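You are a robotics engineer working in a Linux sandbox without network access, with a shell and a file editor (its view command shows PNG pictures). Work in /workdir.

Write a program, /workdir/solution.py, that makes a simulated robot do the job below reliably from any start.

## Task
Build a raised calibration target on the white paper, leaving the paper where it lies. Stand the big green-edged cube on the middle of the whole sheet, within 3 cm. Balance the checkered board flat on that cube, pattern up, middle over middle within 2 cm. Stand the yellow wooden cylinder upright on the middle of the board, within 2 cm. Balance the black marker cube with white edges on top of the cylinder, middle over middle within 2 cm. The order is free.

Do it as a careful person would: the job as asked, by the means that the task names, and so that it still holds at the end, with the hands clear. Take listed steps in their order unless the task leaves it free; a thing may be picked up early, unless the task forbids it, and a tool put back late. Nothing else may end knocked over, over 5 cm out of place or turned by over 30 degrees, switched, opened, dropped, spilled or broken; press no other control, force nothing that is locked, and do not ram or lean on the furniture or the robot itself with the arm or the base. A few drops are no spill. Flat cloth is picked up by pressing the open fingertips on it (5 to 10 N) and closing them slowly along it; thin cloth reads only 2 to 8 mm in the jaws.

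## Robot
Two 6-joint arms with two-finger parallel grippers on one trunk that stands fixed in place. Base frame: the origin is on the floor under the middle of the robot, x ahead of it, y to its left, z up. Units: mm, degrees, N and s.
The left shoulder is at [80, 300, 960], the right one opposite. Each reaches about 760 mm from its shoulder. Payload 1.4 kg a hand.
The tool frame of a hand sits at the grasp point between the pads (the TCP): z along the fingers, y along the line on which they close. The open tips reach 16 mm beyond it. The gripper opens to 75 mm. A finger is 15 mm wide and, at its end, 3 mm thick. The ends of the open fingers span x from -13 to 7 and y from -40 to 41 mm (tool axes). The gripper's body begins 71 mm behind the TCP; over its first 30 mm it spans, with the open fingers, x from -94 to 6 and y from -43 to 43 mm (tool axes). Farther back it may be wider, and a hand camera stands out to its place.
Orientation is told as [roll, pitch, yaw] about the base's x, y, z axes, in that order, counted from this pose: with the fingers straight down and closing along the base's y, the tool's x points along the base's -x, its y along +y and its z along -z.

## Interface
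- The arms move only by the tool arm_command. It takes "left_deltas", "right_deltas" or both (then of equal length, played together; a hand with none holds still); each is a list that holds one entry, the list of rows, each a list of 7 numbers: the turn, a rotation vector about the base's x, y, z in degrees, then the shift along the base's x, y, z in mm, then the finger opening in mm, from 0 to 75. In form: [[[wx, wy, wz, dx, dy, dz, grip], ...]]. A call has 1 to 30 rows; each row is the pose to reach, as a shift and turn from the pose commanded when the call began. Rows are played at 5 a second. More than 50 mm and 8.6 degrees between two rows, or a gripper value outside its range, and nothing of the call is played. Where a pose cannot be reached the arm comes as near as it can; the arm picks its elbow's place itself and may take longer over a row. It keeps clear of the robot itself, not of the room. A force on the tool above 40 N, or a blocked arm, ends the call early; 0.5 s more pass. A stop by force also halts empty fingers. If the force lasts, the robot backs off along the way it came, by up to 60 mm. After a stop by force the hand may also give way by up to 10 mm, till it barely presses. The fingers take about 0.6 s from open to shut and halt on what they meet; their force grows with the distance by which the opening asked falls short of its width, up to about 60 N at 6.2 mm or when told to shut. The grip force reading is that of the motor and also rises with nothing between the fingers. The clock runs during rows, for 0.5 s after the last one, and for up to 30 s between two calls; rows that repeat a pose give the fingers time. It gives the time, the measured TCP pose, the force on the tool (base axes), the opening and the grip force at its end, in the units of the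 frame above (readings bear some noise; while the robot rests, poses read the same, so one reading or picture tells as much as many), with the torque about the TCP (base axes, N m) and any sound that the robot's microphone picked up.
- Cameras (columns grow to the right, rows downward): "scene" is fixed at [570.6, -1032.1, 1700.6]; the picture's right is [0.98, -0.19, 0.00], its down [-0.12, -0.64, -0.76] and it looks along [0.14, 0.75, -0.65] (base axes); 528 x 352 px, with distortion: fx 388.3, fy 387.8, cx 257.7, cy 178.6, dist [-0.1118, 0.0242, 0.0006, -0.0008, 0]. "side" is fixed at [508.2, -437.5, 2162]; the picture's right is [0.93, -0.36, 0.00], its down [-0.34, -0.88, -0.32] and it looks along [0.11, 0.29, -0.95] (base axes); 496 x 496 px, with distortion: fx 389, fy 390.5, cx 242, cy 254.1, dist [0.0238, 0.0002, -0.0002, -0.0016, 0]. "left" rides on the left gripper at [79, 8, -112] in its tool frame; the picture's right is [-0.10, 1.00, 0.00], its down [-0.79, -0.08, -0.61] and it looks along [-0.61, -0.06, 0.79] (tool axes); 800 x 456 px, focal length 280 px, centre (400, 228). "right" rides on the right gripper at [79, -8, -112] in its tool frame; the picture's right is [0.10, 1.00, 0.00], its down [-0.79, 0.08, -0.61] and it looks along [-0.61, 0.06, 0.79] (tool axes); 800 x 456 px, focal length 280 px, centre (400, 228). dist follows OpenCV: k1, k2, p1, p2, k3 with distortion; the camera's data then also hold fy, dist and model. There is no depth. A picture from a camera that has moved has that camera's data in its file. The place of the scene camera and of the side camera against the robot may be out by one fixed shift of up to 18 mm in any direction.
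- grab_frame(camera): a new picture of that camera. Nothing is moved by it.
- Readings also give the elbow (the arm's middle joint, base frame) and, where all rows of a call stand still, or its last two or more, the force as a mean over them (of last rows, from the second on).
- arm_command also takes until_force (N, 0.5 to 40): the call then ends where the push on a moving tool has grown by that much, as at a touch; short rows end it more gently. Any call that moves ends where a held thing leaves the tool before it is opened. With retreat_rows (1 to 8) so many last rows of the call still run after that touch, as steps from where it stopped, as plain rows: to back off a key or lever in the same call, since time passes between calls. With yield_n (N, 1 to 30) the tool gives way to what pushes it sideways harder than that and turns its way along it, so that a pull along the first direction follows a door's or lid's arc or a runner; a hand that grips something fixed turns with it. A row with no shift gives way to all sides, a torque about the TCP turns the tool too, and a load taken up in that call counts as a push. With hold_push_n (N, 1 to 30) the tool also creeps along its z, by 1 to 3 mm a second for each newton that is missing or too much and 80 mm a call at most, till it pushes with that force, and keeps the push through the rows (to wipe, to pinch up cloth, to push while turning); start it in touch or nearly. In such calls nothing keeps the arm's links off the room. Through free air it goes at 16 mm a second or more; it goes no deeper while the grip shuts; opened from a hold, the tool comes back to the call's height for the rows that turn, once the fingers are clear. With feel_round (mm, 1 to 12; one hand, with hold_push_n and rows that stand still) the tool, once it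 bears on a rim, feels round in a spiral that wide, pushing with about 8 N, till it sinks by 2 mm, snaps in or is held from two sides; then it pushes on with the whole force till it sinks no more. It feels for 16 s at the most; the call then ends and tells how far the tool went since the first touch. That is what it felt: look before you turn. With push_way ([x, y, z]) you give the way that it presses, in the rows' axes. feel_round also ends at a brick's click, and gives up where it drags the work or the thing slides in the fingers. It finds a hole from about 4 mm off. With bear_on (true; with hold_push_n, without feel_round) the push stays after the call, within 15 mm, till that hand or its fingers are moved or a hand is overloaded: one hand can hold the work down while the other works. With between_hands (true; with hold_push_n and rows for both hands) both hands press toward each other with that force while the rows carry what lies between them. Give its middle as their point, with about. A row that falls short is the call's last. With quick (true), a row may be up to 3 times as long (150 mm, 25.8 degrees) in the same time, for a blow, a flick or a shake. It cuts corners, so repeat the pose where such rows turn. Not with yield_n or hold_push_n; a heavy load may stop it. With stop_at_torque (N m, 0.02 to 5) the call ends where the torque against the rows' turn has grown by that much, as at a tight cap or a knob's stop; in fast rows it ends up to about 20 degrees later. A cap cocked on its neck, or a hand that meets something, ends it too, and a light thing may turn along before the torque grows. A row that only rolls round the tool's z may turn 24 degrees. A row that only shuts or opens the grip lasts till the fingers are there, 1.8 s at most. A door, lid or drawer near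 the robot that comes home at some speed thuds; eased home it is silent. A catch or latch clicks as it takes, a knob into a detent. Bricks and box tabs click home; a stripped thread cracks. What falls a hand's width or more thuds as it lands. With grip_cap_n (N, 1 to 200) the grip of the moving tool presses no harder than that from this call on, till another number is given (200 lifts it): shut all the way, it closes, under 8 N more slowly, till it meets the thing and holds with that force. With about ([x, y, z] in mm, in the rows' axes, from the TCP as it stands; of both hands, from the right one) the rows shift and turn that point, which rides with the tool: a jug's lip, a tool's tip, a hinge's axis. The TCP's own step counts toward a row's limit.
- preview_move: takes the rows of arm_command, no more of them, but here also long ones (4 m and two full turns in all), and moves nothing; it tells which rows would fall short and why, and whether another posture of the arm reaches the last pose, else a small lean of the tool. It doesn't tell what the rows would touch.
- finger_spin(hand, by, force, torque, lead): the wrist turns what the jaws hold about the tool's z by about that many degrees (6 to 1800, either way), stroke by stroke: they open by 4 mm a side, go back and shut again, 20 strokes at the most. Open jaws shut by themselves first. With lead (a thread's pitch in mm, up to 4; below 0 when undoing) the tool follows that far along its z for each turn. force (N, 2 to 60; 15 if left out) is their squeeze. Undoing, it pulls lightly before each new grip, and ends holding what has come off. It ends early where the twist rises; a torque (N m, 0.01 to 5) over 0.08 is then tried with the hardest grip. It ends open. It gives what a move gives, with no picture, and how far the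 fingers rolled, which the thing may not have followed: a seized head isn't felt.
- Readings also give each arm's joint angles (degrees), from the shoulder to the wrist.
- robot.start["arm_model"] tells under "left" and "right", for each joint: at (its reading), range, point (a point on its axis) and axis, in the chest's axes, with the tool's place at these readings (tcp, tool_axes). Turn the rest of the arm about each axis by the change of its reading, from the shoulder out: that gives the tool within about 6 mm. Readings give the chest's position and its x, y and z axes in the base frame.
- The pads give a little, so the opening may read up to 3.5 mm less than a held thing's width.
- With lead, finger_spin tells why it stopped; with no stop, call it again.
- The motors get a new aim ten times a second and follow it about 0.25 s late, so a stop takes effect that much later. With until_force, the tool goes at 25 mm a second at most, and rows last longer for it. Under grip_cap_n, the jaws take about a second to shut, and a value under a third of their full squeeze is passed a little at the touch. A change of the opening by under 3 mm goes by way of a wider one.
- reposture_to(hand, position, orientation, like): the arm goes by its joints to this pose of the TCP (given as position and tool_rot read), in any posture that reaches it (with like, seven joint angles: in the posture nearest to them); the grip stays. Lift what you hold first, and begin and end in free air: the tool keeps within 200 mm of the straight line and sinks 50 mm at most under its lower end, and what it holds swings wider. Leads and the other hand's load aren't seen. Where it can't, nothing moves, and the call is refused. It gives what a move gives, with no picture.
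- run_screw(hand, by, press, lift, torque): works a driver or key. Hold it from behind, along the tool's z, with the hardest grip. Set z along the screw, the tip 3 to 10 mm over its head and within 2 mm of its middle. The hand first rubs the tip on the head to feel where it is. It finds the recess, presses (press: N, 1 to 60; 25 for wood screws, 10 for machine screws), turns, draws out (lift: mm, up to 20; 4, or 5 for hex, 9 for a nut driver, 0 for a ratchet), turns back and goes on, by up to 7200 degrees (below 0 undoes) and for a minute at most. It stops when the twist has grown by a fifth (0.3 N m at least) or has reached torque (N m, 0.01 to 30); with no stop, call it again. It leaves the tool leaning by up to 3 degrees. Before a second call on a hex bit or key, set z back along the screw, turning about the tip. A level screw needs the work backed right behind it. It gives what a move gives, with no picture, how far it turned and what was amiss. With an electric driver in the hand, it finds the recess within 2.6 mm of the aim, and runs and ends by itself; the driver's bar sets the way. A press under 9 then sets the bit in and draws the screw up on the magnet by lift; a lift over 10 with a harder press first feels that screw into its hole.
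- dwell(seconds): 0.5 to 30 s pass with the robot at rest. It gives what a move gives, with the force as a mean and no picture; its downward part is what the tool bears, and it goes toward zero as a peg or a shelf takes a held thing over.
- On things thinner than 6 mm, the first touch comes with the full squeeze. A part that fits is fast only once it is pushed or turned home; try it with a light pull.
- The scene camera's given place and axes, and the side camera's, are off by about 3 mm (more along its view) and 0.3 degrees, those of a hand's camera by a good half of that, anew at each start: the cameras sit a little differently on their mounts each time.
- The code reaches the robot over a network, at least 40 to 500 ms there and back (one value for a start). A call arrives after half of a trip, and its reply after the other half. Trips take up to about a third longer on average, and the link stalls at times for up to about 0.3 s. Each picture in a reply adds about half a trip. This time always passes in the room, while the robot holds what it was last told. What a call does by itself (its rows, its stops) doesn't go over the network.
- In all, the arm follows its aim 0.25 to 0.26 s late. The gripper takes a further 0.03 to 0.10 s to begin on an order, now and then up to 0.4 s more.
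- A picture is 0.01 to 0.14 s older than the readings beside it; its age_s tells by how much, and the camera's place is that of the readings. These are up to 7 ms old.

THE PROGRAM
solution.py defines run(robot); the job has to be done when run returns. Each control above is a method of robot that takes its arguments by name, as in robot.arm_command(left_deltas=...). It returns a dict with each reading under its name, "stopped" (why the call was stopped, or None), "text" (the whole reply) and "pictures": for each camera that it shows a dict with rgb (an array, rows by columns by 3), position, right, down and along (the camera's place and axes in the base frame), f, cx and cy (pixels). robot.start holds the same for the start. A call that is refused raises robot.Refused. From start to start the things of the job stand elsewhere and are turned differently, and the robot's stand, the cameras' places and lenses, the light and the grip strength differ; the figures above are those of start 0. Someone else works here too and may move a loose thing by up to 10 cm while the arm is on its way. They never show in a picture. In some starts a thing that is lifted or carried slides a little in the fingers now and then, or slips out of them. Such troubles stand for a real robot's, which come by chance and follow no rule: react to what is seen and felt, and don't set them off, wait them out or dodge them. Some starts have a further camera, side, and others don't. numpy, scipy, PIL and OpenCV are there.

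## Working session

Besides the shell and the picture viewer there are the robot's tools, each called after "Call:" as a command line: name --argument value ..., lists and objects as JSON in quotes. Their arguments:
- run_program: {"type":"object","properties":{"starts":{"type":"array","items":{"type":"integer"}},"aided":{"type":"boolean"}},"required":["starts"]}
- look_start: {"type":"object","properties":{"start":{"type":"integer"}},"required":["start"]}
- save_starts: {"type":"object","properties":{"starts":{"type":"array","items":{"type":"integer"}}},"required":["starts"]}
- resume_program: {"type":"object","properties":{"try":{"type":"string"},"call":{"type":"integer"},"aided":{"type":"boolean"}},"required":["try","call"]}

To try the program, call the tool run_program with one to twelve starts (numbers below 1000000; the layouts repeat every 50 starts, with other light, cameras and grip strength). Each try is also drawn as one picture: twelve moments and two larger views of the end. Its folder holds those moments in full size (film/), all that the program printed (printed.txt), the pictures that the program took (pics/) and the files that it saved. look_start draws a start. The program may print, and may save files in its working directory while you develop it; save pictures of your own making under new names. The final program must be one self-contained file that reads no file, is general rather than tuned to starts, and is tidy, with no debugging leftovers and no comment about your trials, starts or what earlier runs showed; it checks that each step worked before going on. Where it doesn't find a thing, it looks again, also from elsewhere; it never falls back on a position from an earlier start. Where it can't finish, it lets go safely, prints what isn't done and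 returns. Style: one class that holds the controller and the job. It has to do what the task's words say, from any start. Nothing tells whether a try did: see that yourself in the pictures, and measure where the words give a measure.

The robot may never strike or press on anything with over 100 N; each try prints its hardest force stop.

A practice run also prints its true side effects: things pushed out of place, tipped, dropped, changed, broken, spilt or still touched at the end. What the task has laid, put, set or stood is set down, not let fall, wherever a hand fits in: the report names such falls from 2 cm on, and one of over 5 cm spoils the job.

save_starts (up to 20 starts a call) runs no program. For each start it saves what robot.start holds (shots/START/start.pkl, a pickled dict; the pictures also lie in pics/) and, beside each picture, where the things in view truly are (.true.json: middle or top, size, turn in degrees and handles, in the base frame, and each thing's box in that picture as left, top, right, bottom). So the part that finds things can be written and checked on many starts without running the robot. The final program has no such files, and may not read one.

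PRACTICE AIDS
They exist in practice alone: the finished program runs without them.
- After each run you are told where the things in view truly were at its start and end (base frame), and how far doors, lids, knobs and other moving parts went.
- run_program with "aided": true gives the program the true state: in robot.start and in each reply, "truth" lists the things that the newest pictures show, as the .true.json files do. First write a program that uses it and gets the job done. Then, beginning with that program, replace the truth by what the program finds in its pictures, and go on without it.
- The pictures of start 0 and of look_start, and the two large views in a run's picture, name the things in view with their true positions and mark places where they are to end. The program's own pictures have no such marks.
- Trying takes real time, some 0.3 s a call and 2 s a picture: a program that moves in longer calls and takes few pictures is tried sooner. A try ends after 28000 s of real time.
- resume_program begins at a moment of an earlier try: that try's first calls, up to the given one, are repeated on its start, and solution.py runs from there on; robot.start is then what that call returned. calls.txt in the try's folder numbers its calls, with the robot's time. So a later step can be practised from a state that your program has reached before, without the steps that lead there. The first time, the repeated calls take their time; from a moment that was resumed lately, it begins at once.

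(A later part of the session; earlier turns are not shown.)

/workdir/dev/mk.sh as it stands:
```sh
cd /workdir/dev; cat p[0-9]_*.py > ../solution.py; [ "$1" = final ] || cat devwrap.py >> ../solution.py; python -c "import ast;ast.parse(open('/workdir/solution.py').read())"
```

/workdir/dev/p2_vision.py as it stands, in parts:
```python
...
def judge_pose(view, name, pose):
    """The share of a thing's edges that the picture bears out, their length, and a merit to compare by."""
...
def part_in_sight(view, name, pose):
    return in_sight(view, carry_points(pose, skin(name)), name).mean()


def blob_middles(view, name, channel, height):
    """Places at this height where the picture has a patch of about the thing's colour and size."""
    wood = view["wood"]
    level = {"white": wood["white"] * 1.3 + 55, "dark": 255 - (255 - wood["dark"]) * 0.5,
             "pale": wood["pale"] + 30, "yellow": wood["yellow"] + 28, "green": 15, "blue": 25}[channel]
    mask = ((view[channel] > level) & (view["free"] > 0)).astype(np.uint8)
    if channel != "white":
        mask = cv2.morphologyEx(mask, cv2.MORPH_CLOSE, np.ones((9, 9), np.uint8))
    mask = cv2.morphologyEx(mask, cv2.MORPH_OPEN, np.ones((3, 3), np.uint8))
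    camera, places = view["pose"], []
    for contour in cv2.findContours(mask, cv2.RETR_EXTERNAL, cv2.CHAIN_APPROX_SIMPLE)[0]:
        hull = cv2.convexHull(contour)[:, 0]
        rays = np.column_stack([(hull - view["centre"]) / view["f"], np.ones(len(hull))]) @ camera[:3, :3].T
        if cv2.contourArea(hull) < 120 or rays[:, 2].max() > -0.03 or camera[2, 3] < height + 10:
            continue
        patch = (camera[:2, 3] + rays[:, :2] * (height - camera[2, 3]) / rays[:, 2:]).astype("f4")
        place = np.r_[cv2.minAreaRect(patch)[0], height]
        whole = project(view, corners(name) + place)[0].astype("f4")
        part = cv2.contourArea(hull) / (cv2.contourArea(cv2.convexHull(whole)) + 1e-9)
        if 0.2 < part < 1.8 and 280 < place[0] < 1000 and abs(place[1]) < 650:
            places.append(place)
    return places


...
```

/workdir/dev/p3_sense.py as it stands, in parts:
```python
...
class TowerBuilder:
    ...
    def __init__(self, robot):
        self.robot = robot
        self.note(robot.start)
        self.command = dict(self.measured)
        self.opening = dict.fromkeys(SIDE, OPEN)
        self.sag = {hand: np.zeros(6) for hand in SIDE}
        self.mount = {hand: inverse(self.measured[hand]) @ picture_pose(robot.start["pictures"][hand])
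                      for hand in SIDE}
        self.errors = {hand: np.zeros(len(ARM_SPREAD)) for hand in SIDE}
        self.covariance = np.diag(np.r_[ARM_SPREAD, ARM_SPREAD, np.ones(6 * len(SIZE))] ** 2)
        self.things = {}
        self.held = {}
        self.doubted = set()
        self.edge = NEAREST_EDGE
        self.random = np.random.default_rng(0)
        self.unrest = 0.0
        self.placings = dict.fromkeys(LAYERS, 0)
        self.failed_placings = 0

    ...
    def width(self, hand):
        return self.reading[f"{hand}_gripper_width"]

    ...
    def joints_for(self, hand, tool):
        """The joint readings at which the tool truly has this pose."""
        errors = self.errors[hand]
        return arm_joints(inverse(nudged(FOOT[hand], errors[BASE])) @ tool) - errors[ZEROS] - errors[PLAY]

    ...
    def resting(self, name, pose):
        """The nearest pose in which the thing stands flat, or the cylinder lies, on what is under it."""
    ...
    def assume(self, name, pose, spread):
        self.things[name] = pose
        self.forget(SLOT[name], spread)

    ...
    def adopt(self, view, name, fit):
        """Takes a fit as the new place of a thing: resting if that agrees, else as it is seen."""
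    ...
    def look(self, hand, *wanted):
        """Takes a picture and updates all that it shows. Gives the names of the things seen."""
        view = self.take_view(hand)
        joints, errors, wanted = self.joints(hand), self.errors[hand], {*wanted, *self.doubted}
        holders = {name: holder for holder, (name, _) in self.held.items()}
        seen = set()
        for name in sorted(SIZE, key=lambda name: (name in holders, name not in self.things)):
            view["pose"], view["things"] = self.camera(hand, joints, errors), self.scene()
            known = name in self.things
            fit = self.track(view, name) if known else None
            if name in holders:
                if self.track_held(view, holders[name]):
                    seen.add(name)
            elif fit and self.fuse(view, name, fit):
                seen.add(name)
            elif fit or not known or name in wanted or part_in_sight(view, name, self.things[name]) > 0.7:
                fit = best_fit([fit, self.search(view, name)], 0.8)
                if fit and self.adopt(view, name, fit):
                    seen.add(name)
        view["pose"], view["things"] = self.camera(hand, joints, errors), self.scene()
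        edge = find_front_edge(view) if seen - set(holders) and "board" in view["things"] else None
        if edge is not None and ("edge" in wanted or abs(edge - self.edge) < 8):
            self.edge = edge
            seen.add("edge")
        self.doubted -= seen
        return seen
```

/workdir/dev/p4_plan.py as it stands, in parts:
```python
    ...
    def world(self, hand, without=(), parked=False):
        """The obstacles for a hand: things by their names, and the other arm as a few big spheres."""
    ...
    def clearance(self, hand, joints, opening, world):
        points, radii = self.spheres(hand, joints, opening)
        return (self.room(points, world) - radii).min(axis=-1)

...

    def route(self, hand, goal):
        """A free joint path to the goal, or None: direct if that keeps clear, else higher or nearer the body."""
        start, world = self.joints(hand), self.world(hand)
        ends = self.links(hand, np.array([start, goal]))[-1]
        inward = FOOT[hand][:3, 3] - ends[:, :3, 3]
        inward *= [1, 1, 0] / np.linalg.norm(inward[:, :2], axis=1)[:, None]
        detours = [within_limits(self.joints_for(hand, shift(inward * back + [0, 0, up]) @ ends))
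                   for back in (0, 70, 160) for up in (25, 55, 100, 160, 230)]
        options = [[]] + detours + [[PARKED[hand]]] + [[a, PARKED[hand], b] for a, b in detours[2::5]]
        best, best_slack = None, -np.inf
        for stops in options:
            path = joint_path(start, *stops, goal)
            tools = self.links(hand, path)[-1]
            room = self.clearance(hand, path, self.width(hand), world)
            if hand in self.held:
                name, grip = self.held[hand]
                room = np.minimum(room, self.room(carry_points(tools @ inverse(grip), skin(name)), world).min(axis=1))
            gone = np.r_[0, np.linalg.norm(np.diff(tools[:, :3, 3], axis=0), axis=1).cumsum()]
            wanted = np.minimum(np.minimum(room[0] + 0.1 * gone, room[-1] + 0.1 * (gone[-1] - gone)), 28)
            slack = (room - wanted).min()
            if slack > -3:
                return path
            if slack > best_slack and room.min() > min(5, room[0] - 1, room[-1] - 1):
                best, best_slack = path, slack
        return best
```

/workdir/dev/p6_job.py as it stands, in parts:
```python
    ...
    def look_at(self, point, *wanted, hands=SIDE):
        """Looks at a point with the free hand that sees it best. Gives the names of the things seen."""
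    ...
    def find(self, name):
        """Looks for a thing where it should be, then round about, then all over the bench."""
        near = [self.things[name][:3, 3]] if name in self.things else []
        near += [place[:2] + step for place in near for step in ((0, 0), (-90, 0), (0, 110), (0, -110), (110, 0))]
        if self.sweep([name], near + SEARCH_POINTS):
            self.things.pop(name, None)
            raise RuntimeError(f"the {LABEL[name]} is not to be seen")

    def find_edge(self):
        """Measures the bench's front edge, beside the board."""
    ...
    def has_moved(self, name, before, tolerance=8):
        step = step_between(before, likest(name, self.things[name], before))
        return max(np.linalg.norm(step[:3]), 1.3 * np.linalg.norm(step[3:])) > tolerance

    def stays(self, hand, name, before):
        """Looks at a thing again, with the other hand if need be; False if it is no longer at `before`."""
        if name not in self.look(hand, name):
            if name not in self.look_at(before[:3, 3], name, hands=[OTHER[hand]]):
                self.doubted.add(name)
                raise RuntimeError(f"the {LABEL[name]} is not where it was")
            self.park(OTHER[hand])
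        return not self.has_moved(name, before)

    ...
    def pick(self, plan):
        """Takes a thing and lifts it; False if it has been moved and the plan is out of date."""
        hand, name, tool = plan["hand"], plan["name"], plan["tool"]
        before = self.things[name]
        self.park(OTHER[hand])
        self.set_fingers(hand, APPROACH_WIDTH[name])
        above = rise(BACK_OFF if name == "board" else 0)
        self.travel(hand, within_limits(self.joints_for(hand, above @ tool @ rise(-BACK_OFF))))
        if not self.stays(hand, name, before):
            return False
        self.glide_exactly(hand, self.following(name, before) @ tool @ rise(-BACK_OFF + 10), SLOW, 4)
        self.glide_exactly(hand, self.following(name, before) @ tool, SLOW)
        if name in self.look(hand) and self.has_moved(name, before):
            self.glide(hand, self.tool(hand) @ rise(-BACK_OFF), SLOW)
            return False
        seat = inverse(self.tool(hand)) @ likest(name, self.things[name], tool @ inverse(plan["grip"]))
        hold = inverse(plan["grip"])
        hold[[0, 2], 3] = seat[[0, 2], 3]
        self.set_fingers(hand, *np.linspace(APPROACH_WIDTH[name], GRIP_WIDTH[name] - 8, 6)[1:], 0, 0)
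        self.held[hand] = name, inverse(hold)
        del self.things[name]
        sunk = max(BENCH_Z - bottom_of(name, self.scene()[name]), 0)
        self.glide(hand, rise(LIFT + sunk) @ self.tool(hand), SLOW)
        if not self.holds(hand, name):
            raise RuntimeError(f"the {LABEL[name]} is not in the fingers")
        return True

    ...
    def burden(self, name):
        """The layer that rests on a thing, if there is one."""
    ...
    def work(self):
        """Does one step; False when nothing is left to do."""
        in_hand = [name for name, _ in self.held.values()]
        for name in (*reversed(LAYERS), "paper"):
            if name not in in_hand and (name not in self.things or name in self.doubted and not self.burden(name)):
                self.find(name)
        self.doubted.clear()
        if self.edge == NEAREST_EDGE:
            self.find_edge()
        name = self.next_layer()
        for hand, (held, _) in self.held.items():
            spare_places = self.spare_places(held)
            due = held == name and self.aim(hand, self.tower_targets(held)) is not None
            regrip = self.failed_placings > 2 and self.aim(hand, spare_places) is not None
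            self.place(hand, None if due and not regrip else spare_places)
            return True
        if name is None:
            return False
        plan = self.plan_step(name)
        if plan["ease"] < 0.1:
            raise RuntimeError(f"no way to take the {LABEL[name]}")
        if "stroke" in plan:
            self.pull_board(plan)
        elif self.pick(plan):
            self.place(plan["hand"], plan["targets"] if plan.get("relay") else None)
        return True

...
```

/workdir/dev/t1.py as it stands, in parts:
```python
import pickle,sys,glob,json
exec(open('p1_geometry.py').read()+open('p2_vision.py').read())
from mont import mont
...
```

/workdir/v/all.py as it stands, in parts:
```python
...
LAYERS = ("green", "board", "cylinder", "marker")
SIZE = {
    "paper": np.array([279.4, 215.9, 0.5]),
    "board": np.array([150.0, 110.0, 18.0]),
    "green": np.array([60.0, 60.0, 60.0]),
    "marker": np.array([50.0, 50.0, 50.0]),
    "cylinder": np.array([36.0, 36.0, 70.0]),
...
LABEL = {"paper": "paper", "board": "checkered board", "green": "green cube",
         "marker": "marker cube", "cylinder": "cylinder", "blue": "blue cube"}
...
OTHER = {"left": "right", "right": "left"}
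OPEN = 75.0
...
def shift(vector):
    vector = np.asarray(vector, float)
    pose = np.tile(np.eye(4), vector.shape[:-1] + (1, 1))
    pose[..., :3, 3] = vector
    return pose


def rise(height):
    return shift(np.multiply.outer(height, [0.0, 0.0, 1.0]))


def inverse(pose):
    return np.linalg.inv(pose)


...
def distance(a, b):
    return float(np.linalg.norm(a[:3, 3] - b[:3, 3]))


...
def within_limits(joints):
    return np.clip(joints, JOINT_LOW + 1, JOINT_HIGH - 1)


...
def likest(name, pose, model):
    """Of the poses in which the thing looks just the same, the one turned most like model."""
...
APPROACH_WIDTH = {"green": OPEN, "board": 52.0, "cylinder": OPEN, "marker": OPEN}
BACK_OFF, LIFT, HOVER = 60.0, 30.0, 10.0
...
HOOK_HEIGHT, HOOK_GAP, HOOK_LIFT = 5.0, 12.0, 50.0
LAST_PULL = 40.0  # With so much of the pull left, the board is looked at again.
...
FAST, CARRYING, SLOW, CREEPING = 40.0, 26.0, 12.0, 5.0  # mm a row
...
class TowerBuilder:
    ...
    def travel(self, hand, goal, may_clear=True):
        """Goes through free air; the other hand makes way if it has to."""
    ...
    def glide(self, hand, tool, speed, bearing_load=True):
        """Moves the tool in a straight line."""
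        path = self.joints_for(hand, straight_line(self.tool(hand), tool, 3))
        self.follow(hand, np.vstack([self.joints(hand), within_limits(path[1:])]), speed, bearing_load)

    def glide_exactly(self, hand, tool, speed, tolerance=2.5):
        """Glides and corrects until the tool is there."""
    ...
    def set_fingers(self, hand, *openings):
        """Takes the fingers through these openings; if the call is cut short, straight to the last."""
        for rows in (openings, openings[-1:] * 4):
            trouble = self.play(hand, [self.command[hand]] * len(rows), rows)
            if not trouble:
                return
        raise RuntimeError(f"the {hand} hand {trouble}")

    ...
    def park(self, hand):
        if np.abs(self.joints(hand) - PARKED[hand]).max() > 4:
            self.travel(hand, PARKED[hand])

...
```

```bash
cd /workdir; grep UNSEEN v/b2.txt | awk '$6<340 && $12>=100'; echo; sed -n '150,$p' v/b2.txt | grep -v 'len 0 ' ; grep -n "" runs/019_start6/log.txt | sed -n 60,130p | cut -c1-220
```

```text
UNSEEN 014_start29 27 cylinder dist 195 part 1.00 share 0.00 len 341 fit 0.00 err 79
UNSEEN 019_start12 32 marker dist 138 part 1.00 share 0.32 len 380 fit 0.37 err 6
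UNSEEN 019_start14 37 marker dist 137 part 1.00 share 0.33 len 605 fit 0.61 err 12
UNSEEN 019_start52 34 marker dist 137 part 1.00 share 0.24 len 382 fit 0.34 err 5
UNSEEN 019_start6 14 cylinder dist 200 part 1.00 share 0.00 len 279 fit 0.00 err 73
UNSEEN 019_start6 16 cylinder dist 198 part 1.00 share 0.00 len 285 fit 0.00 err 73
UNSEEN 019_start6 17 cylinder dist 169 part 0.86 share 0.00 len 298 fit 0.00 err 89
UNSEEN 019_start6 19 cylinder dist 332 part 1.00 share 0.00 len 176 fit 0.00 err 85

UNSEEN 019_start23 25 blue dist 646 part 0.89 share 0.88 len 64 fit 0.77 err 4
UNSEEN 019_start23 31 blue dist 725 part 1.00 share 0.00 len 93 fit 1.00 err 5
UNSEEN 019_start23 31 cylinder dist 453 part 0.75 share 0.00 len 80 fit 1.00 err 4
UNSEEN 019_start23 32 blue dist 677 part 1.00 share 0.34 len 101 fit 0.54 err 5
UNSEEN 019_start50 9 cylinder dist 728 part 0.78 share 0.93 len 64 fit 1.00 err 9
UNSEEN 019_start50 13 board dist 431 part 0.63 share 0.11 len 62 fit 0.17 err 7
UNSEEN 019_start50 13 blue dist 536 part 0.74 share 0.49 len 75 fit 0.80 err 10
MOVED 019_start50 16 board [-34.  -1.   0.]
UNSEEN 019_start50 20 blue dist 583 part 0.67 share 0.85 len 62 fit 0.93 err 15
UNSEEN 019_start50 24 marker dist 349 part 0.70 share 0.99 len 78 fit 1.00 err 15
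UNSEEN 019_start50 32 blue dist 501 part 1.00 share 0.00 len 151 fit 0.56 err 15
MOVED 019_start51 1 blue [186. 915.   0.]
MOVED 019_start51 2 blue [-186. -915.    0.]
UNSEEN 019_start51 9 blue dist 762 part 0.89 share 0.87 len 65 fit 0.87 err 5
UNSEEN 019_start51 10 cylinder dist 564 part 0.78 share 0.82 len 94 fit 0.85 err 6
UNSEEN 019_start51 10 blue dist 721 part 0.78 share 0.86 len 63 fit 0.85 err 4
MOVED 019_start51 16 board [-44.   0.   0.]
MOVED 019_start51 17 board [-36.   0.   0.]
UNSEEN 019_start51 30 blue dist 706 part 1.00 share 0.85 len 81 fit 0.75 err 5
UNSEEN 019_start52 2 blue dist 628 part 0.96 share 0.51 len 101 fit 0.88 err 10
MOVED 019_start52 17 board [-44.   1.   0.]
MOVED 019_start52 18 board [-40.   0.   0.]
UNSEEN 019_start52 34 marker dist 137 part 1.00 share 0.24 len 382 fit 0.34 err 5
MOVED 019_start6 1 blue [180. 915.   0.]
MOVED 019_start6 2 blue [-180. -915.    0.]
MOVED 019_start6 10 blue [180. 915.   0.]
MOVED 019_start6 11 blue [-180. -915.    0.]
MOVED 019_start6 14 cylinder [-17. -65.   0.]
UNSEEN 019_start6 14 cylinder dist 200 part 1.00 share 0.00 len 279 fit 0.00 err 73
UNSEEN 019_start6 16 cylinder dist 198 part 1.00 share 0.00 len 285 fit 0.00 err 73
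MOVED 019_start6 17 cylinder [ 14. -18.   2.]
UNSEEN 019_start6 17 cylinder dist 169 part 0.86 share 0.00 len 298 fit 0.00 err 89
MOVED 019_start6 18 board [-48.   0.   0.]
UNSEEN 019_start6 19 cylinder dist 332 part 1.00 share 0.00 len 176 fit 0.00 err 85
UNSEEN 019_start6 27 blue dist 608 part 0.67 share 0.43 len 58 fit 0.84 err 6
UNSEEN 019_start6 33 blue dist 768 part 1.00 share 0.34 len 93 fit 0.95 err 5
UNSEEN 019_start6 33 cylinder dist 478 part 0.75 share 0.00 len 95 fit 0.95 err 7
MOVED 019_start60 2 blue [-163. -915.    0.]
MOVED 019_start60 10 blue [163. 915.   0.]
MOVED 019_start60 11 blue [-163. -915.    0.]
UNSEEN 019_start60 12 board dist 382 part 1.00 share 0.28 len 54 fit 0.35 err 13
MOVED 019_start60 16 board [-116.    0.    0.]
MOVED 019_start60 17 board [-34.   1.   0.]
UNSEEN 019_start60 21 blue dist 555 part 0.67 share 0.00 len 75 fit 0.89 err 11
MOVED 019_start9 16 board [-23.   0.   0.]
UNSEEN 019_start9 20 blue dist 563 part 0.67 share 0.32 len 54 fit 0.00 err 0
UNSEEN 019_start9 32 blue dist 503 part 1.00 share 0.00 len 204 fit 0.00 err 1
60:[58 134s]    glide r miss [ 0.2  1.3 -0.5  0.   0.2 -0. ] F [-5.  0. -1.] w 74.9 at [ 514. -348.  882.] el 65
61:[59 134s] look17 r  pap[-5.   7.7  0.4] boa[-2.7  6.   0.2] gre[-5.   8.4  0. ]
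62:[60 137s]    glide r miss [ 5.3 -0.4  1.3 -0.2 -1.   0.1] F [6. 1. 0.] w 74.9 at [ 454. -349.  882.] el 88
63:[61 139s]    glide r miss [ 3.5  0.4  1.8 -0.1 -1.2  0.1] F [ 5. -0.  1.] w 74.9 at [ 454. -349.  882.] el 89
64:[62 141s]    glide r miss [ 1.2 -0.1  1.9  0.1 -0.3  0.1] F [-3.  2. -0.] w 74.9 at [ 454. -349.  882.] el 89
65:[63 141s] look18 r  pap[-5.1  7.8  0.4] boa[-2.9  4.9  0. ] gre[-5.1  8.4  0. ]
66:[64 144s]    glide r miss [-5.2  1.  -2.5  0.2  1.1  0. ] F [-6.  1. -1.] w 74.9 at [ 461. -348.  886.] el 87
67:[65 146s]    glide r miss [-0.2 -0.9  2.6 -0.1  0.3 -0.1] F [ 1.  0. -2.] w 74.9 at [ 461. -348.  936.] el 76
68:[66 149s]    travel r miss [ 1.5  0.5  1.   0.3 -0.1  0. ] F [ 4. -0.  1.] w 74.9 at [ 383. -359.  984.] el 83
69:[67 149s] look19 r  pap[-5.1  7.8  0.4] boa[-3.   4.9  0. ] edge 374.8
70:[67 149s] PLAN board direct left ease 0.95 pitch 82 heading -74 offsets [0.4 inf inf inf] grip [-59. -39.   0.]
71:[68 153s]    travel r miss [ 0.5  0.2  0.2  0.3  0.2 -0.1] F [ 1. -2.  1.] w 74.9 at [ 310. -508. 1040.] el 104
72:[69 154s]    fingers l 52.0 51.3 0.1
73:[71 163s]    travel l miss [-0.7 -1.5  0.1  0.2  0.1 -0.3] F [ 0. -0.  2.] w 51.3 at [ 338. -249.  936.] el 106
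74:[72 163s] look20 l  boa[-3.6  4.7  0.1] edge 374.2
75:[73 166s]    glide l miss [-1.4 -1.6 -0.  -0.1 -0.  -0. ] F [-1.  3.  2.] w 51.3 at [ 340. -259.  875.] el 102
76:[74 169s]    glide l miss [-0.1 -0.1 -2.3  0.2  0.1 -0.2] F [-2.  5.  2.] w 51.3 at [ 353. -306.  869.] el 86
77:[75 169s] look21 l 
78:[76 171s]    fingers l 0 17.7 60.1
79:[77 175s]    glide l miss [ 1.2  0.9 -7.9  1.   0.5  0.2] F [ 1. -2. -0.] w 17.6 at [ 355. -310.  911.] el 86
80:[79 183s]    travel l miss [-0.1  0.3 -1.   0.4  0.3 -0.2] F [-5.  7. -1.] w 17.6 at [567. -61. 959.] el 58
81:[80 183s] look22 l  pap[-5.3  7.3  0.4] gre[-5.1  8.  -0. ] grip[0. 0. 0. 0. 0. 0.]
82:[81 189s]    travel r miss [ 0.9  0.6 -0.3  0.   0.3  0. ] F [0. 0. 1.] w 74.9 at [ 475. -146. 1134.] el 40
83:[82 189s] look23 r  pap[-5.3  7.4  0.4] boa[-4.5  7.9 -1.2]t0/1 mar[-6.9  5.6  0.1] grip[-0.1 -1.1  1.4 -0.7  0.2 -0.2] edge 371.5
84:[83 192s]    glide l miss [-0.2 -1.  -1.7  0.1  0.  -0. ] F [ 0. -1.  0.] w 17.6 at [565. -61. 941.] el 58
85:[84 192s] look24 l  pap[-5.3  7.3  0.4] gre[-5.2  7.9 -0. ] grip[0. 0. 0. 0. 0. 0.]
86:[85 197s]    travel r miss [-0.  -1.3  0.1  0.  -0.1  0.2] F [4. 1. 3.] w 74.9 at [ 448. -100. 1112.] el 61
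87:[86 197s] look25 r  pap[-5.3  7.3  0.4] boa[-4.6  6.6 -0.1] mar[-6.9  5.5  0. ] grip[-0.6  0.5 -0.5  0.1 -0.1 -0.1] edge 370.7
88:[87 200s]    glide l miss [-0.4 -0.9  3.1 -0.6 -0.4 -0.1] F [-4.  4. -0.] w 17.6 at [566. -60. 929.] el 58
89:[88 202s]    unload l miss [-0.1 -0.3 -3.1  0.1  0.  -0. ] F [-0. -1.  2.] w 17.6 at [565. -61. 932.] el 58
90:[89 204s]    fingers l 52.0 51.6 0.0
91:[90 207s]    glide l miss [ 0.6 -0.  -2.8 -0.3 -0.1 -0.2] F [ 3. -6. -3.] w 51.6 at [507. -77. 929.] el 69
92:[91 207s] look26 l  pap[-5.4  7.3  0.4] gre[-8.2  7.9  0. ]
93:[92 212s]    travel r miss [-0.1  0.   0.6  0.1  0.  -0. ] F [ 3. -2.  3.] w 74.9 at [ 309. -509. 1039.] el 104
94:[93 218s]    travel l miss [-1.5 -1.5 -4.5  0.3  0.6  0.2] F [ 7. -2.  0.] w 51.6 at [ 567.   60. 1001.] el 71
95:[94 218s] look27 l  pap[-5.1  6.7  0.4] boa[-5.5  7.2  0. ] gre[-7.5  7.5  0. ] cyl[-3.7  0.7 -0. ]
96:[94 218s] PLAN cylinder direct right ease 1.04 pitch 55 heading -56 offsets [0.6 2.  inf inf] grip [0. 0. 8.]
97:[95 224s]    travel l miss [ 0.4 -0.6  0.2 -0.1  0.2 -0.2] F [2. 0. 2.] w 51.6 at [ 301.  506. 1028.] el 104
98:[96 225s]    fingers r 75.0 74.9 0.1
99:[97 228s]    travel r miss [ 1.6  1.5 -0.6  0.   0.1 -0. ] F [-1. -0.  2.] w 74.9 at [ 527. -378.  937.] el 96
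100:[98 228s] look28 r  cyl[-2.3  4.3 -0. ] blu[-1.   5.4 -0.1]
101:[99 231s]    glide r miss [ 0.3 -0.2 -1.6  0.1  0.  -0.1] F [-4.  0. -0.] w 74.9 at [ 534. -381.  931.] el 96
102:[100 234s]    glide r miss [-0.8  0.9 -1.6  0.1  0.3 -0. ] F [-5.  1.  0.] w 74.9 at [ 557. -416.  903.] el 93
103:[101 234s] look29 r  cyl[-2.4  4.2 -0. ] blu[-1.   5.1 -0.1]
104:[102 236s]    fingers r 0 34.3 59.9
105:[103 239s]    glide r miss [-1.3 -0.3 -3.   0.   0.5  0.1] F [-1. -1. -2.] w 34.3 at [ 558. -414.  931.] el 90
106:[104 244s]    travel r miss [-0.8  0.4  0.6  0.1 -0.2 -0.1] F [6. 3. 2.] w 34.3 at [ 622.  -25. 1010.] el 50
107:[105 244s] look30 r  boa[-5.3  6.9  0. ] cyl[-3.9  8.2 -0. ] grip[ 0.2 -1.  -0.5 -0.1  0.1  0.1]
108:[106 247s]    glide r miss [-0.6  0.3  1.7  0.1 -0.  -0.1] F [6. 2. 2.] w 34.3 at [622. -24. 989.] el 55
109:[107 247s] look31 r  boa[-5.3  6.9  0. ] cyl[-4.   8.5  0.2] grip[ 0. -0. -0.  0.  0. -0.]
110:[108 250s]    glide r miss [ 0.8 -1.1  0.8  0.1 -0.4 -0.1] F [5. 3. 0.] w 34.3 at [622. -24. 978.] el 58
111:[109 252s]    unload r miss [-0.   0.1 -0.2 -0.1 -0.   0.1] F [2. 2. 1.] w 34.3 at [623. -25. 979.] el 58
112:[110 254s]    fingers r 75.0 74.7 0.1
113:[111 257s]    glide r miss [ 0.   0.1 -0.2 -0.  -0.1 -0.2] F [6. 2. 1.] w 74.7 at [ 576.  -45. 1010.] el 74
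114:[112 257s] look32 r  pap[-5.2  6.2  0.5] boa[-6.1  6.3  0. ] cyl[-3.6  7.1  0. ]
115:[112 257s] PLAN marker direct left ease 1.05 pitch 68 heading -22 offsets [0.6 1.7 1.  inf] grip [ 0.  0. 10.]
116:[113 263s]    travel r miss [ 0.3  0.4 -1.   0.1  0.2  0. ] F [ 2. -2.  1.] w 74.7 at [ 308. -508. 1037.] el 105
117:[114 264s]    fingers l 75.0 75.0 0.0
118:[115 269s]    travel l miss [ 0.6 -0.3 -0.5  0.   0.1  0.1] F [-1.  1.  2.] w 75.0 at [356. 185. 917.] el 165
119:[116 269s] look33 l  gre[-7.6  7.1  0. ] mar[-6.9  4.5  0. ]
120:[117 271s]    glide l miss [-1.  -0.7 -0.9  0.   0.2 -0.2] F [-2.  2.  0.] w 75.0 at [364. 181. 914.] el 164
121:[118 274s]    glide l miss [ 0.9 -1.   0.9 -0.   0.1  0. ] F [-3.  2.  1.] w 75.0 at [407. 163. 895.] el 157
122:[119 274s] look34 l  mar[-6.9  4.4  0. ] blu[-1.   5.  -0.1]
123:[120 277s]    fingers l 0 49.5 59.3
124:[121 279s]    glide l miss [ 0.7  0.9  0.9  0.  -0.   0.2] F [-1.  0. -4.] w 49.5 at [408. 163. 926.] el 153
125:[122 285s]    travel l miss [ 0.3 -1.8  2.2 -0.2 -0.5 -0.1] F [ 8. -4.  2.] w 49.5 at [ 626.  -25. 1074.] el 50
126:[123 285s] look35 l  mar[-4.7  6.6  0.6] cyl[-3.4  6.7  0. ] blu[-1.   5.1 -0.1] grip[ 0.2 -1.  -0.2 -0.1  0.   0.1]
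127:[124 288s]    glide l miss [ 0.8 -0.1  1.9 -0.1 -0.4  0.1] F [ 7. -3.  3.] w 49.5 at [ 627.  -24. 1054.] el 56
128:[125 288s] look36 l  mar[-5.   8.3  0.6] cyl[-3.2  6.7  0. ] blu[-1.   5.1 -0.1] grip[-0.  0. -0. -0. -0.  0.]
129:[126 291s]    glide l miss [ 0.4 -0.4  2.9 -0.6 -0.4 -0. ] F [ 3. -0. -1.] w 49.5 at [ 627.  -24. 1043.] el 59
130:[127 294s]    unload l miss [-1.1  0.4 -1.7  0.3  0.5  0. ] F [ 2. -1.  0.] w 49.5 at [ 627.  -25. 1046.] el 59
```

```bash
cd /workdir/dev; mkdir -p old2; cp p[0-9]_*.py old2/; python - <<'E'
def sub(f,a,b):
    s=open(f).read(); assert s.count(a)==1,(f,a,s.count(a)); open(f,'w').write(s.replace(a,b))
sub('p2_vision.py','''def blob_middles(''','''def vacated(view, name, pose):
    """Whether the picture plainly shows that a thing is not at this pose."""
    verdict = judge_pose(view, name, pose)
    return (distance(pose, view["pose"]) < 300 and part_in_sight(view, name, pose) > 0.7
            and verdict["length"] > 150 and verdict["share"] < 0.15)


def blob_middles(''')
sub('p3_sense.py','''                if fit and self.adopt(view, name, fit):
                    seen.add(name)
''','''                if fit and self.adopt(view, name, fit):
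                    seen.add(name)
                elif known and name not in self.doubted and self.alarms[name] < 3 \\
                        and vacated(view, name, self.things[name]):
                    self.alarms[name] += 1
                    self.doubted.add(name)
''')
sub('p3_sense.py','''        self.doubted = set()
''','''        self.doubted = set()
        self.alarms = dict.fromkeys(SIZE, 0)
''')
sub('p4_plan.py','''    def route(self, hand, goal):''','''    def overhead(self, hand, tool):
        """Joint angles high over a tool pose, but no higher than the way down to it is free."""
        joints = within_limits(self.joints_for(hand, rise(np.arange(0, 61, 10)) @ tool))
        room = self.clearance(hand, joints, self.width(hand), self.world(hand))
        return joints[np.minimum.accumulate(room) >= min(room[0], 12) - 2][-1]

    def route(self, hand, goal):''')
s=open('p6_job.py').read()
a=s.index('    def stays('); b=s.index('        seat = inverse(self.tool(hand))')
s=s[:a]+'''    def disturbed(self, name, before):
        """Whether the thing, or any other, has left the pose that it has in the scene `before`."""
        return bool(self.doubted) or any(self.has_moved(other, pose, 8 if other == name else 20)
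                                         for other, pose in before.items())

    def following(self, name, before):
        """The motion that takes a thing from where it was thought to be to where it is."""
        return likest(name, self.things[name], before) @ inverse(before)

    def close_in(self, hand, name, opening, standoff, tool):
        """Comes down to a thing in stages, looking at each. If anything has been moved, it goes back: False."""
        before, way_back = dict(self.things), []
        self.park(OTHER[hand])
        self.set_fingers(hand, opening)
        self.travel(hand, self.overhead(hand, standoff))
        if name not in self.look(hand, name):
            if name not in self.look_at(before[name][:3, 3], name, hands=[OTHER[hand]]):
                self.doubted.add(name)
                raise RuntimeError(f"the {LABEL[name]} is not where it was")
            self.park(OTHER[hand])
        for station, tolerance in ((standoff, 4), (tool, 2.5)):
            if not self.disturbed(name, before):
                way_back.insert(0, self.tool(hand))
                self.glide_exactly(hand, self.following(name, before[name]) @ station, SLOW, tolerance)
                self.look(hand, name)
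        if not self.disturbed(name, before):
            return True
        for station in way_back:
            self.glide(hand, station, SLOW)
        return False

    def pull_board(self, plan):
        """Draws the board over the front edge."""
        hand, (start, end) = plan["hand"], plan["stroke"]
        hooked = inverse(start @ shift([HOOK_GAP, 0, 0])) @ self.things["board"]
        if not self.close_in(hand, "board", OPEN, rise(18) @ start, start):
            return
        for tool in [shift([LAST_PULL, 0, 0]) @ end] * (distance(start, end) > 2 * LAST_PULL) + [end]:
            self.glide_exactly(hand, tool, SLOW, 3.5)
            expected = self.resting("board", tool @ hooked)
            self.assume("board", expected, [10, 10, 0.4, 0.25, 0.25, 6])
            if "board" not in self.look(hand, "board") or self.has_moved("board", expected, 20):
                break
        self.doubted.add("board")
        unhooked = shift([6, 0, 2]) @ self.tool(hand)
        self.glide(hand, unhooked, SLOW)
        self.glide(hand, rise(HOOK_LIFT) @ unhooked, SLOW)
        self.find_edge()

    def pick(self, plan):
        """Takes a thing and lifts it; False if something has been moved and the plan is out of date."""
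        hand, name, tool = plan["hand"], plan["name"], plan["tool"]
        if not self.close_in(hand, name, APPROACH_WIDTH[name], tool @ rise(10 - BACK_OFF), tool):
            return False
'''+s[b:]
open('p6_job.py','w').write(s)
sub('p6_job.py','''        for name in (*reversed(LAYERS), "paper"):
            if name not in in_hand and (name not in self.things or name in self.doubted and not self.burden(name)):
                self.find(name)
''','''        for name in (*reversed(LAYERS), "paper", "blue"):
            if name in self.things:
                if name in self.doubted and not self.burden(name):
                    self.find(name)
            elif name not in (*in_hand, "blue"):
                self.find(name)
''')
E
sh mk.sh; sed -n 45,125p p6_job.py
```

```text
                self.look_at(np.array([x, y * side, BENCH_Z]), hands=[hand])
            self.park(hand)

    # ------------------------------------------------------------ handling things

    def holds(self, hand, name):
        return -7 < self.width(hand) - GRIP_WIDTH[name] < 6

    def has_moved(self, name, before, tolerance=8):
        step = step_between(before, likest(name, self.things[name], before))
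        return max(np.linalg.norm(step[:3]), 1.3 * np.linalg.norm(step[3:])) > tolerance

    def disturbed(self, name, before):
        """Whether the thing, or any other, has left the pose that it has in the scene `before`."""
        return bool(self.doubted) or any(self.has_moved(other, pose, 8 if other == name else 20)
                                         for other, pose in before.items())

    def following(self, name, before):
        """The motion that takes a thing from where it was thought to be to where it is."""
        return likest(name, self.things[name], before) @ inverse(before)

    def close_in(self, hand, name, opening, standoff, tool):
        """Comes down to a thing in stages, looking at each. If anything has been moved, it goes back: False."""
        before, way_back = dict(self.things), []
        self.park(OTHER[hand])
        self.set_fingers(hand, opening)
        self.travel(hand, self.overhead(hand, standoff))
        if name not in self.look(hand, name):
            if name not in self.look_at(before[name][:3, 3], name, hands=[OTHER[hand]]):
                self.doubted.add(name)
                raise RuntimeError(f"the {LABEL[name]} is not where it was")
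            self.park(OTHER[hand])
        for station, tolerance in ((standoff, 4), (tool, 2.5)):
            if not self.disturbed(name, before):
                way_back.insert(0, self.tool(hand))
                self.glide_exactly(hand, self.following(name, before[name]) @ station, SLOW, tolerance)
                self.look(hand, name)
        if not self.disturbed(name, before):
            return True
        for station in way_back:
            self.glide(hand, station, SLOW)
        return False

    def pull_board(self, plan):
        """Draws the board over the front edge."""
        hand, (start, end) = plan["hand"], plan["stroke"]
        hooked = inverse(start @ shift([HOOK_GAP, 0, 0])) @ self.things["board"]
        if not self.close_in(hand, "board", OPEN, rise(18) @ start, start):
            return
        for tool in [shift([LAST_PULL, 0, 0]) @ end] * (distance(start, end) > 2 * LAST_PULL) + [end]:
            self.glide_exactly(hand, tool, SLOW, 3.5)
            expected = self.resting("board", tool @ hooked)
            self.assume("board", expected, [10, 10, 0.4, 0.25, 0.25, 6])
            if "board" not in self.look(hand, "board") or self.has_moved("board", expected, 20):
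                break
        self.doubted.add("board")
        unhooked = shift([6, 0, 2]) @ self.tool(hand)
        self.glide(hand, unhooked, SLOW)
        self.glide(hand, rise(HOOK_LIFT) @ unhooked, SLOW)
        self.find_edge()

    def pick(self, plan):
        """Takes a thing and lifts it; False if something has been moved and the plan is out of date."""
        hand, name, tool = plan["hand"], plan["name"], plan["tool"]
        if not self.close_in(hand, name, APPROACH_WIDTH[name], tool @ rise(10 - BACK_OFF), tool):
            return False
        seat = inverse(self.tool(hand)) @ likest(name, self.things[name], tool @ inverse(plan["grip"]))
        hold = inverse(plan["grip"])
        hold[[0, 2], 3] = seat[[0, 2], 3]
        self.set_fingers(hand, *np.linspace(APPROACH_WIDTH[name], GRIP_WIDTH[name] - 8, 6)[1:], 0, 0)
        self.held[hand] = name, inverse(hold)
        del self.things[name]
        sunk = max(BENCH_Z - bottom_of(name, self.scene()[name]), 0)
        self.glide(hand, rise(LIFT + sunk) @ self.tool(hand), SLOW)
        if not self.holds(hand, name):
            raise RuntimeError(f"the {LABEL[name]} is not in the fingers")
        return True

    def check_grip(self, hand, *wanted):
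        """Sees how the thing sits in the fingers; the other hand looks for what this one cannot see."""
        name = self.held[hand][0]
```

Call:
run_program --starts '[6,29,24,25,27,28,57,69,72,53,54,55]' --aided true

```text
start 6: the program ran to its end; ended at 357 s after 152 calls; force stops 0; side effects: none; picture: runs/020_start6/film.png
truly, at the start (base frame, mm): test cube middle [528.0, 220.0, 890.0], turned -108.0 degrees; workbench top top [764.0, -80.0, 860.0], turned -90.0 degrees; calibration board middle [444.0, -370.0, 869.0], turned -90.0 degrees; wooden cylinder middle [561.0, -341.0, 895.0], turned -126.0 degrees; marker cube middle [414.0, 159.0, 885.0], turned -23.0 degrees; test cube middle [670.0, -400.0, 880.0], turned -90.0 degrees; paper sheet middle [630.0, -30.0, 860.0], its own corners [[527.0, 113.0, 860.0], [517.0, -166.0, 861.0], [733.0, -173.0, 860.0], [743.0, 106.0, 861.0]], 100% lying open
truly, at the end (base frame, mm): test cube middle [637.0, -33.0, 890.0], turned -123.0 degrees; workbench top top [764.0, -80.0, 860.0], turned -90.0 degrees; calibration board middle [637.0, -32.0, 929.0], turned 72.0 degrees; wooden cylinder middle [636.0, -32.0, 973.0], turned -157.0 degrees; marker cube middle [638.0, -33.0, 1033.0], turned -33.0 degrees; test cube middle [670.0, -400.0, 880.0], turned -90.0 degrees
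offsets [1.9 2.1 0.1 0.8]

start 29: the program ran to its end; ended at 399 s after 164 calls; force stops 0; side effects: none; picture: runs/020_start29/film.png
truly, at the start (base frame, mm): test cube middle [436.0, 236.0, 890.0], turned 179.0 degrees; workbench top top [764.0, -30.0, 860.0], turned -90.0 degrees; calibration board middle [560.0, -252.0, 869.0], turned -90.0 degrees; wooden cylinder middle [670.0, -204.0, 895.0], turned -118.0 degrees; marker cube middle [474.0, 139.0, 885.0], turned -115.0 degrees; test cube middle [677.0, -350.0, 880.0], turned -90.0 degrees; paper sheet middle [630.0, 20.0, 860.0], its own corners [[527.0, 163.0, 860.0], [517.0, -116.0, 861.0], [733.0, -123.0, 860.0], [743.0, 156.0, 861.0]], 100% lying open
truly, at the end (base frame, mm): test cube middle [632.0, 18.0, 890.0], turned 164.0 degrees; workbench top top [764.0, -30.0, 860.0], turned -90.0 degrees; calibration board middle [630.0, 16.0, 929.0], turned -16.0 degrees; wooden cylinder middle [631.0, 16.0, 973.0], turned -141.0 degrees; marker cube middle [633.0, 14.0, 1033.0], turned -114.0 degrees; test cube middle [677.0, -350.0, 880.0], turned -90.0 degrees
offsets [2.1 3.4 2.5 1.6]

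start 24: the program ran to its end; ended at 308 s after 133 calls; force stops 0; side effects: none; picture: runs/020_start24/film.png
truly, at the start (base frame, mm): test cube middle [475.0, 255.0, 890.0], turned -145.0 degrees; workbench top top [764.0, -80.0, 860.0], turned -90.0 degrees; calibration board middle [433.0, -255.0, 869.0], turned -90.0 degrees; wooden cylinder middle [548.0, -234.0, 895.0], turned -130.0 degrees; marker cube middle [457.0, 19.0, 885.0], turned -42.0 degrees; test cube middle [655.0, -400.0, 880.0], turned -90.0 degrees; paper sheet middle [630.0, -30.0, 860.0], its own corners [[527.0, 113.0, 860.0], [517.0, -166.0, 861.0], [733.0, -173.0, 860.0], [743.0, 106.0, 861.0]], 100% lying open
truly, at the end (base frame, mm): test cube middle [633.0, -33.0, 890.0], turned 150.0 degrees; workbench top top [764.0, -80.0, 860.0], turned -90.0 degrees; calibration board middle [633.0, -35.0, 929.0], turned -96.0 degrees; wooden cylinder middle [631.0, -36.0, 973.0], turned -179.0 degrees; marker cube middle [634.0, -38.0, 1033.0], turned -33.0 degrees; test cube middle [655.0, -400.0, 880.0], turned -90.0 degrees
offsets [3.1 1.8 1.4 3.4]

start 25: the program ran to its end; ended at 341 s after 158 calls; force stops 0; side effects: none; picture: runs/020_start25/film.png
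truly, at the start (base frame, mm): test cube middle [621.0, 370.0, 890.0], turned 129.0 degrees; workbench top top [764.0, 20.0, 860.0], turned -90.0 degrees; calibration board middle [536.0, -250.0, 869.0], turned -90.0 degrees; wooden cylinder middle [588.0, -130.0, 895.0], turned -107.0 degrees; marker cube middle [463.0, 26.0, 885.0], turned 2.0 degrees; test cube middle [687.0, -300.0, 880.0], turned -90.0 degrees; paper sheet middle [630.0, 70.0, 860.0], its own corners [[527.0, 213.0, 860.0], [517.0, -66.0, 861.0], [733.0, -73.0, 860.0], [743.0, 206.0, 861.0]], 100% lying open
truly, at the end (base frame, mm): test cube middle [631.0, 66.0, 890.0], turned 50.0 degrees; workbench top top [764.0, 20.0, 860.0], turned -90.0 degrees; calibration board middle [632.0, 66.0, 929.0], turned -97.0 degrees; wooden cylinder middle [631.0, 65.0, 973.0], turned -106.0 degrees; marker cube middle [637.0, 63.0, 1033.0], turned -33.0 degrees
offsets [4.  0.2 1.7 4.2]

start 27: the program ran to its end; ended at 329 s after 150 calls; force stops 0; side effects: none; picture: runs/020_start27/film.png
truly, at the start (base frame, mm): test cube middle [549.0, 258.0, 890.0], turned -64.0 degrees; workbench top top [764.0, 20.0, 860.0], turned -90.0 degrees; calibration board middle [511.0, -257.0, 869.0], turned -90.0 degrees; wooden cylinder middle [608.0, -123.0, 895.0], turned 56.0 degrees; marker cube middle [454.0, 145.0, 885.0], turned 147.0 degrees; test cube middle [680.0, -300.0, 880.0], turned -90.0 degrees; paper sheet middle [630.0, 70.0, 860.0], its own corners [[527.0, 213.0, 860.0], [517.0, -66.0, 861.0], [733.0, -73.0, 860.0], [743.0, 206.0, 861.0]], 100% lying open
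truly, at the end (base frame, mm): test cube middle [632.0, 70.0, 890.0], turned -75.0 degrees; workbench top top [764.0, 20.0, 860.0], turned -90.0 degrees; calibration board middle [632.0, 69.0, 929.0], turned -121.0 degrees; wooden cylinder middle [632.0, 70.0, 973.0], turned 64.0 degrees; marker cube middle [636.0, 68.0, 1033.0], turned 148.0 degrees; test cube middle [680.0, -300.0, 880.0], turned -90.0 degrees
offsets [1.4 1.3 1.3 3.1]

start 28: the program ran to its end; ended at 418 s after 167 calls; force stops 0; side effects: none; picture: runs/020_start28/film.png
truly, at the start (base frame, mm): test cube middle [560.0, 233.0, 890.0], turned 152.0 degrees; workbench top top [764.0, -30.0, 860.0], turned -90.0 degrees; calibration board middle [529.0, -249.0, 869.0], turned -90.0 degrees; wooden cylinder middle [642.0, -265.0, 895.0], turned -12.0 degrees; marker cube middle [481.0, 86.0, 885.0], turned 106.0 degrees; test cube middle [649.0, -350.0, 880.0], turned -90.0 degrees; paper sheet middle [630.0, 20.0, 860.0], its own corners [[527.0, 163.0, 860.0], [517.0, -116.0, 861.0], [733.0, -123.0, 860.0], [743.0, 156.0, 861.0]], 100% lying open
truly, at the end (base frame, mm): test cube middle [633.0, 14.0, 890.0], turned 133.0 degrees; workbench top top [764.0, -30.0, 860.0], turned -90.0 degrees; calibration board middle [631.0, 14.0, 929.0], turned -8.0 degrees; wooden cylinder middle [631.0, 14.0, 973.0], turned -35.0 degrees; marker cube middle [635.0, 14.0, 1033.0], turned 50.0 degrees; test cube middle [649.0, -350.0, 880.0], turned -90.0 degrees
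offsets [5.3 1.4 1.1 2.8]

start 57: the program ran to its end; ended at 558 s after 265 calls; force stops 0; side effects: none; picture: runs/020_start57/film.png
truly, at the start (base frame, mm): test cube middle [558.0, 283.0, 890.0], turned -120.0 degrees; workbench top top [864.0, 70.0, 860.0], turned -90.0 degrees; calibration board middle [583.0, -249.0, 869.0], turned -90.0 degrees; wooden cylinder middle [737.0, -51.0, 895.0], turned -26.0 degrees; marker cube middle [566.0, 170.0, 885.0], turned -40.0 degrees; paper sheet middle [730.0, 120.0, 860.0], its own corners [[627.0, 263.0, 860.0], [617.0, -16.0, 861.0], [833.0, -23.0, 860.0], [843.0, 256.0, 861.0]], 100% lying open; test cube middle [775.0, -250.0, 880.0], turned -90.0 degrees
truly, at the end (base frame, mm): test cube middle [721.0, 121.0, 890.0], turned -129.0 degrees; workbench top top [864.0, 70.0, 860.0], turned -90.0 degrees; calibration board middle [724.0, 121.0, 929.0], turned -144.0 degrees; wooden cylinder middle [725.0, 120.0, 973.0], turned -88.0 degrees; marker cube middle [729.0, 117.0, 1033.0], turned -16.0 degrees
offsets [8.9 2.  4.6 3.7]

start 69: the program ran to its end; ended at 450 s after 207 calls; force stops 0; side effects: none; picture: runs/020_start69/film.png
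truly, at the start (base frame, mm): test cube middle [530.0, 237.0, 890.0], turned -105.0 degrees; workbench top top [864.0, -130.0, 860.0], turned -90.0 degrees; calibration board middle [556.0, -188.0, 869.0], turned -90.0 degrees; wooden cylinder middle [751.0, -283.0, 895.0], turned 127.0 degrees; marker cube middle [505.0, 42.0, 885.0], turned 110.0 degrees; paper sheet middle [730.0, -80.0, 860.0], its own corners [[627.0, 63.0, 860.0], [617.0, -216.0, 861.0], [833.0, -223.0, 860.0], [843.0, 56.0, 861.0]], 100% lying open; test cube middle [784.0, -450.0, 880.0], turned -90.0 degrees
truly, at the end (base frame, mm): test cube middle [721.0, -86.0, 891.0], turned 178.0 degrees; workbench top top [864.0, -130.0, 860.0], turned -90.0 degrees; calibration board middle [722.0, -87.0, 929.0], turned -83.0 degrees; wooden cylinder middle [715.0, -80.0, 974.0], turned 149.0 degrees; marker cube middle [717.0, -82.0, 1033.0], turned 103.0 degrees
offsets [13.2  3.4  9.7  2.6]

start 72: the program ran to its end; ended at 346 s after 156 calls; force stops 0; side effects: none; picture: runs/020_start72/film.png
truly, at the start (base frame, mm): test cube middle [416.0, 301.0, 890.0], turned 93.0 degrees; workbench top top [764.0, 70.0, 860.0], turned -90.0 degrees; calibration board middle [434.0, -265.0, 869.0], turned -90.0 degrees; wooden cylinder middle [633.0, -149.0, 895.0], turned 125.0 degrees; marker cube middle [419.0, 109.0, 885.0], turned -7.0 degrees; paper sheet middle [630.0, 120.0, 860.0], its own corners [[527.0, 263.0, 860.0], [517.0, -16.0, 861.0], [733.0, -23.0, 860.0], [743.0, 256.0, 861.0]], 100% lying open; test cube middle [646.0, -250.0, 880.0], turned -90.0 degrees
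truly, at the end (base frame, mm): test cube middle [632.0, 121.0, 890.0], turned 85.0 degrees; workbench top top [764.0, 70.0, 860.0], turned -90.0 degrees; calibration board middle [632.0, 121.0, 929.0], turned -72.0 degrees; wooden cylinder middle [631.0, 119.0, 973.0], turned 133.0 degrees; marker cube middle [634.0, 118.0, 1033.0], turned 1.0 degrees; test cube middle [646.0, -250.0, 880.0], turned -90.0 degrees
offsets [2.2 0.2 1.1 2.4]

start 53: the program ran to its end; ended at 348 s after 136 calls; force stops 0; side effects: none; picture: runs/020_start53/film.png
truly, at the start (base frame, mm): test cube middle [530.0, 232.0, 890.0], turned -151.0 degrees; workbench top top [764.0, -30.0, 860.0], turned -90.0 degrees; calibration board middle [494.0, -307.0, 869.0], turned -90.0 degrees; wooden cylinder middle [593.0, -169.0, 895.0], turned 71.0 degrees; marker cube middle [446.0, -8.0, 885.0], turned -11.0 degrees; test cube middle [658.0, -350.0, 880.0], turned -90.0 degrees; paper sheet middle [630.0, 20.0, 860.0], its own corners [[527.0, 163.0, 860.0], [517.0, -116.0, 861.0], [733.0, -123.0, 860.0], [743.0, 156.0, 861.0]], 100% lying open
truly, at the end (base frame, mm): test cube middle [634.0, 17.0, 890.0], turned 147.0 degrees; workbench top top [764.0, -30.0, 860.0], turned -90.0 degrees; calibration board middle [634.0, 17.0, 929.0], turned -97.0 degrees; wooden cylinder middle [631.0, 16.0, 973.0], turned 31.0 degrees; marker cube middle [638.0, 14.0, 1033.0], turned -32.0 degrees; test cube middle [658.0, -350.0, 880.0], turned -90.0 degrees
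offsets [2.8 0.7 2.  4.1]

start 54: the program ran to its end; ended at 353 s after 151 calls; force stops 0; side effects: none; picture: runs/020_start54/film.png
truly, at the start (base frame, mm): test cube middle [530.0, 264.0, 890.0], turned -136.0 degrees; workbench top top [764.0, -30.0, 860.0], turned -90.0 degrees; calibration board middle [440.0, -312.0, 869.0], turned -90.0 degrees; wooden cylinder middle [629.0, -268.0, 895.0], turned 130.0 degrees; marker cube middle [480.0, -4.0, 885.0], turned 137.0 degrees; test cube middle [661.0, -350.0, 880.0], turned -90.0 degrees; paper sheet middle [630.0, 20.0, 860.0], its own corners [[527.0, 163.0, 860.0], [517.0, -116.0, 861.0], [733.0, -123.0, 860.0], [743.0, 156.0, 861.0]], 100% lying open
truly, at the end (base frame, mm): test cube middle [631.0, 21.0, 890.0], turned 155.0 degrees; workbench top top [764.0, -30.0, 860.0], turned -90.0 degrees; calibration board middle [631.0, 21.0, 929.0], turned -73.0 degrees; wooden cylinder middle [630.0, 17.0, 973.0], turned 98.0 degrees; marker cube middle [634.0, 15.0, 1033.0], turned 155.0 degrees; test cube middle [661.0, -350.0, 880.0], turned -90.0 degrees
offsets [0.3 0.3 1.5 5.3]

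start 55: the program ran to its end; ended at 294 s after 129 calls; force stops 0; side effects: none; picture: runs/020_start55/film.png
truly, at the start (base frame, mm): test cube middle [500.0, 190.0, 890.0], turned 19.0 degrees; workbench top top [714.0, -80.0, 860.0], turned -90.0 degrees; calibration board middle [387.0, -173.0, 869.0], turned -90.0 degrees; wooden cylinder middle [757.0, -225.0, 895.0], turned 161.0 degrees; marker cube middle [398.0, 104.0, 885.0], turned 91.0 degrees; test cube middle [664.0, -425.0, 880.0], turned -90.0 degrees; paper sheet middle [580.0, -30.0, 860.0], its own corners [[477.0, 113.0, 860.0], [467.0, -166.0, 861.0], [683.0, -173.0, 860.0], [693.0, 106.0, 861.0]], 100% lying open
truly, at the end (base frame, mm): test cube middle [582.0, -33.0, 890.0], turned 57.0 degrees; workbench top top [714.0, -80.0, 860.0], turned -90.0 degrees; calibration board middle [582.0, -33.0, 929.0], turned -88.0 degrees; wooden cylinder middle [582.0, -32.0, 973.0], turned -151.0 degrees; marker cube middle [583.0, -31.0, 1033.0], turned 122.0 degrees; test cube middle [664.0, -425.0, 880.0], turned -90.0 degrees
truly, parts that move: clear button slides from 0 (shut) to 3 (open) mm: -0 at the start, -0 to -0 on the way, -0 at the end
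offsets [2.1 0.6 2.2 0.5]
```

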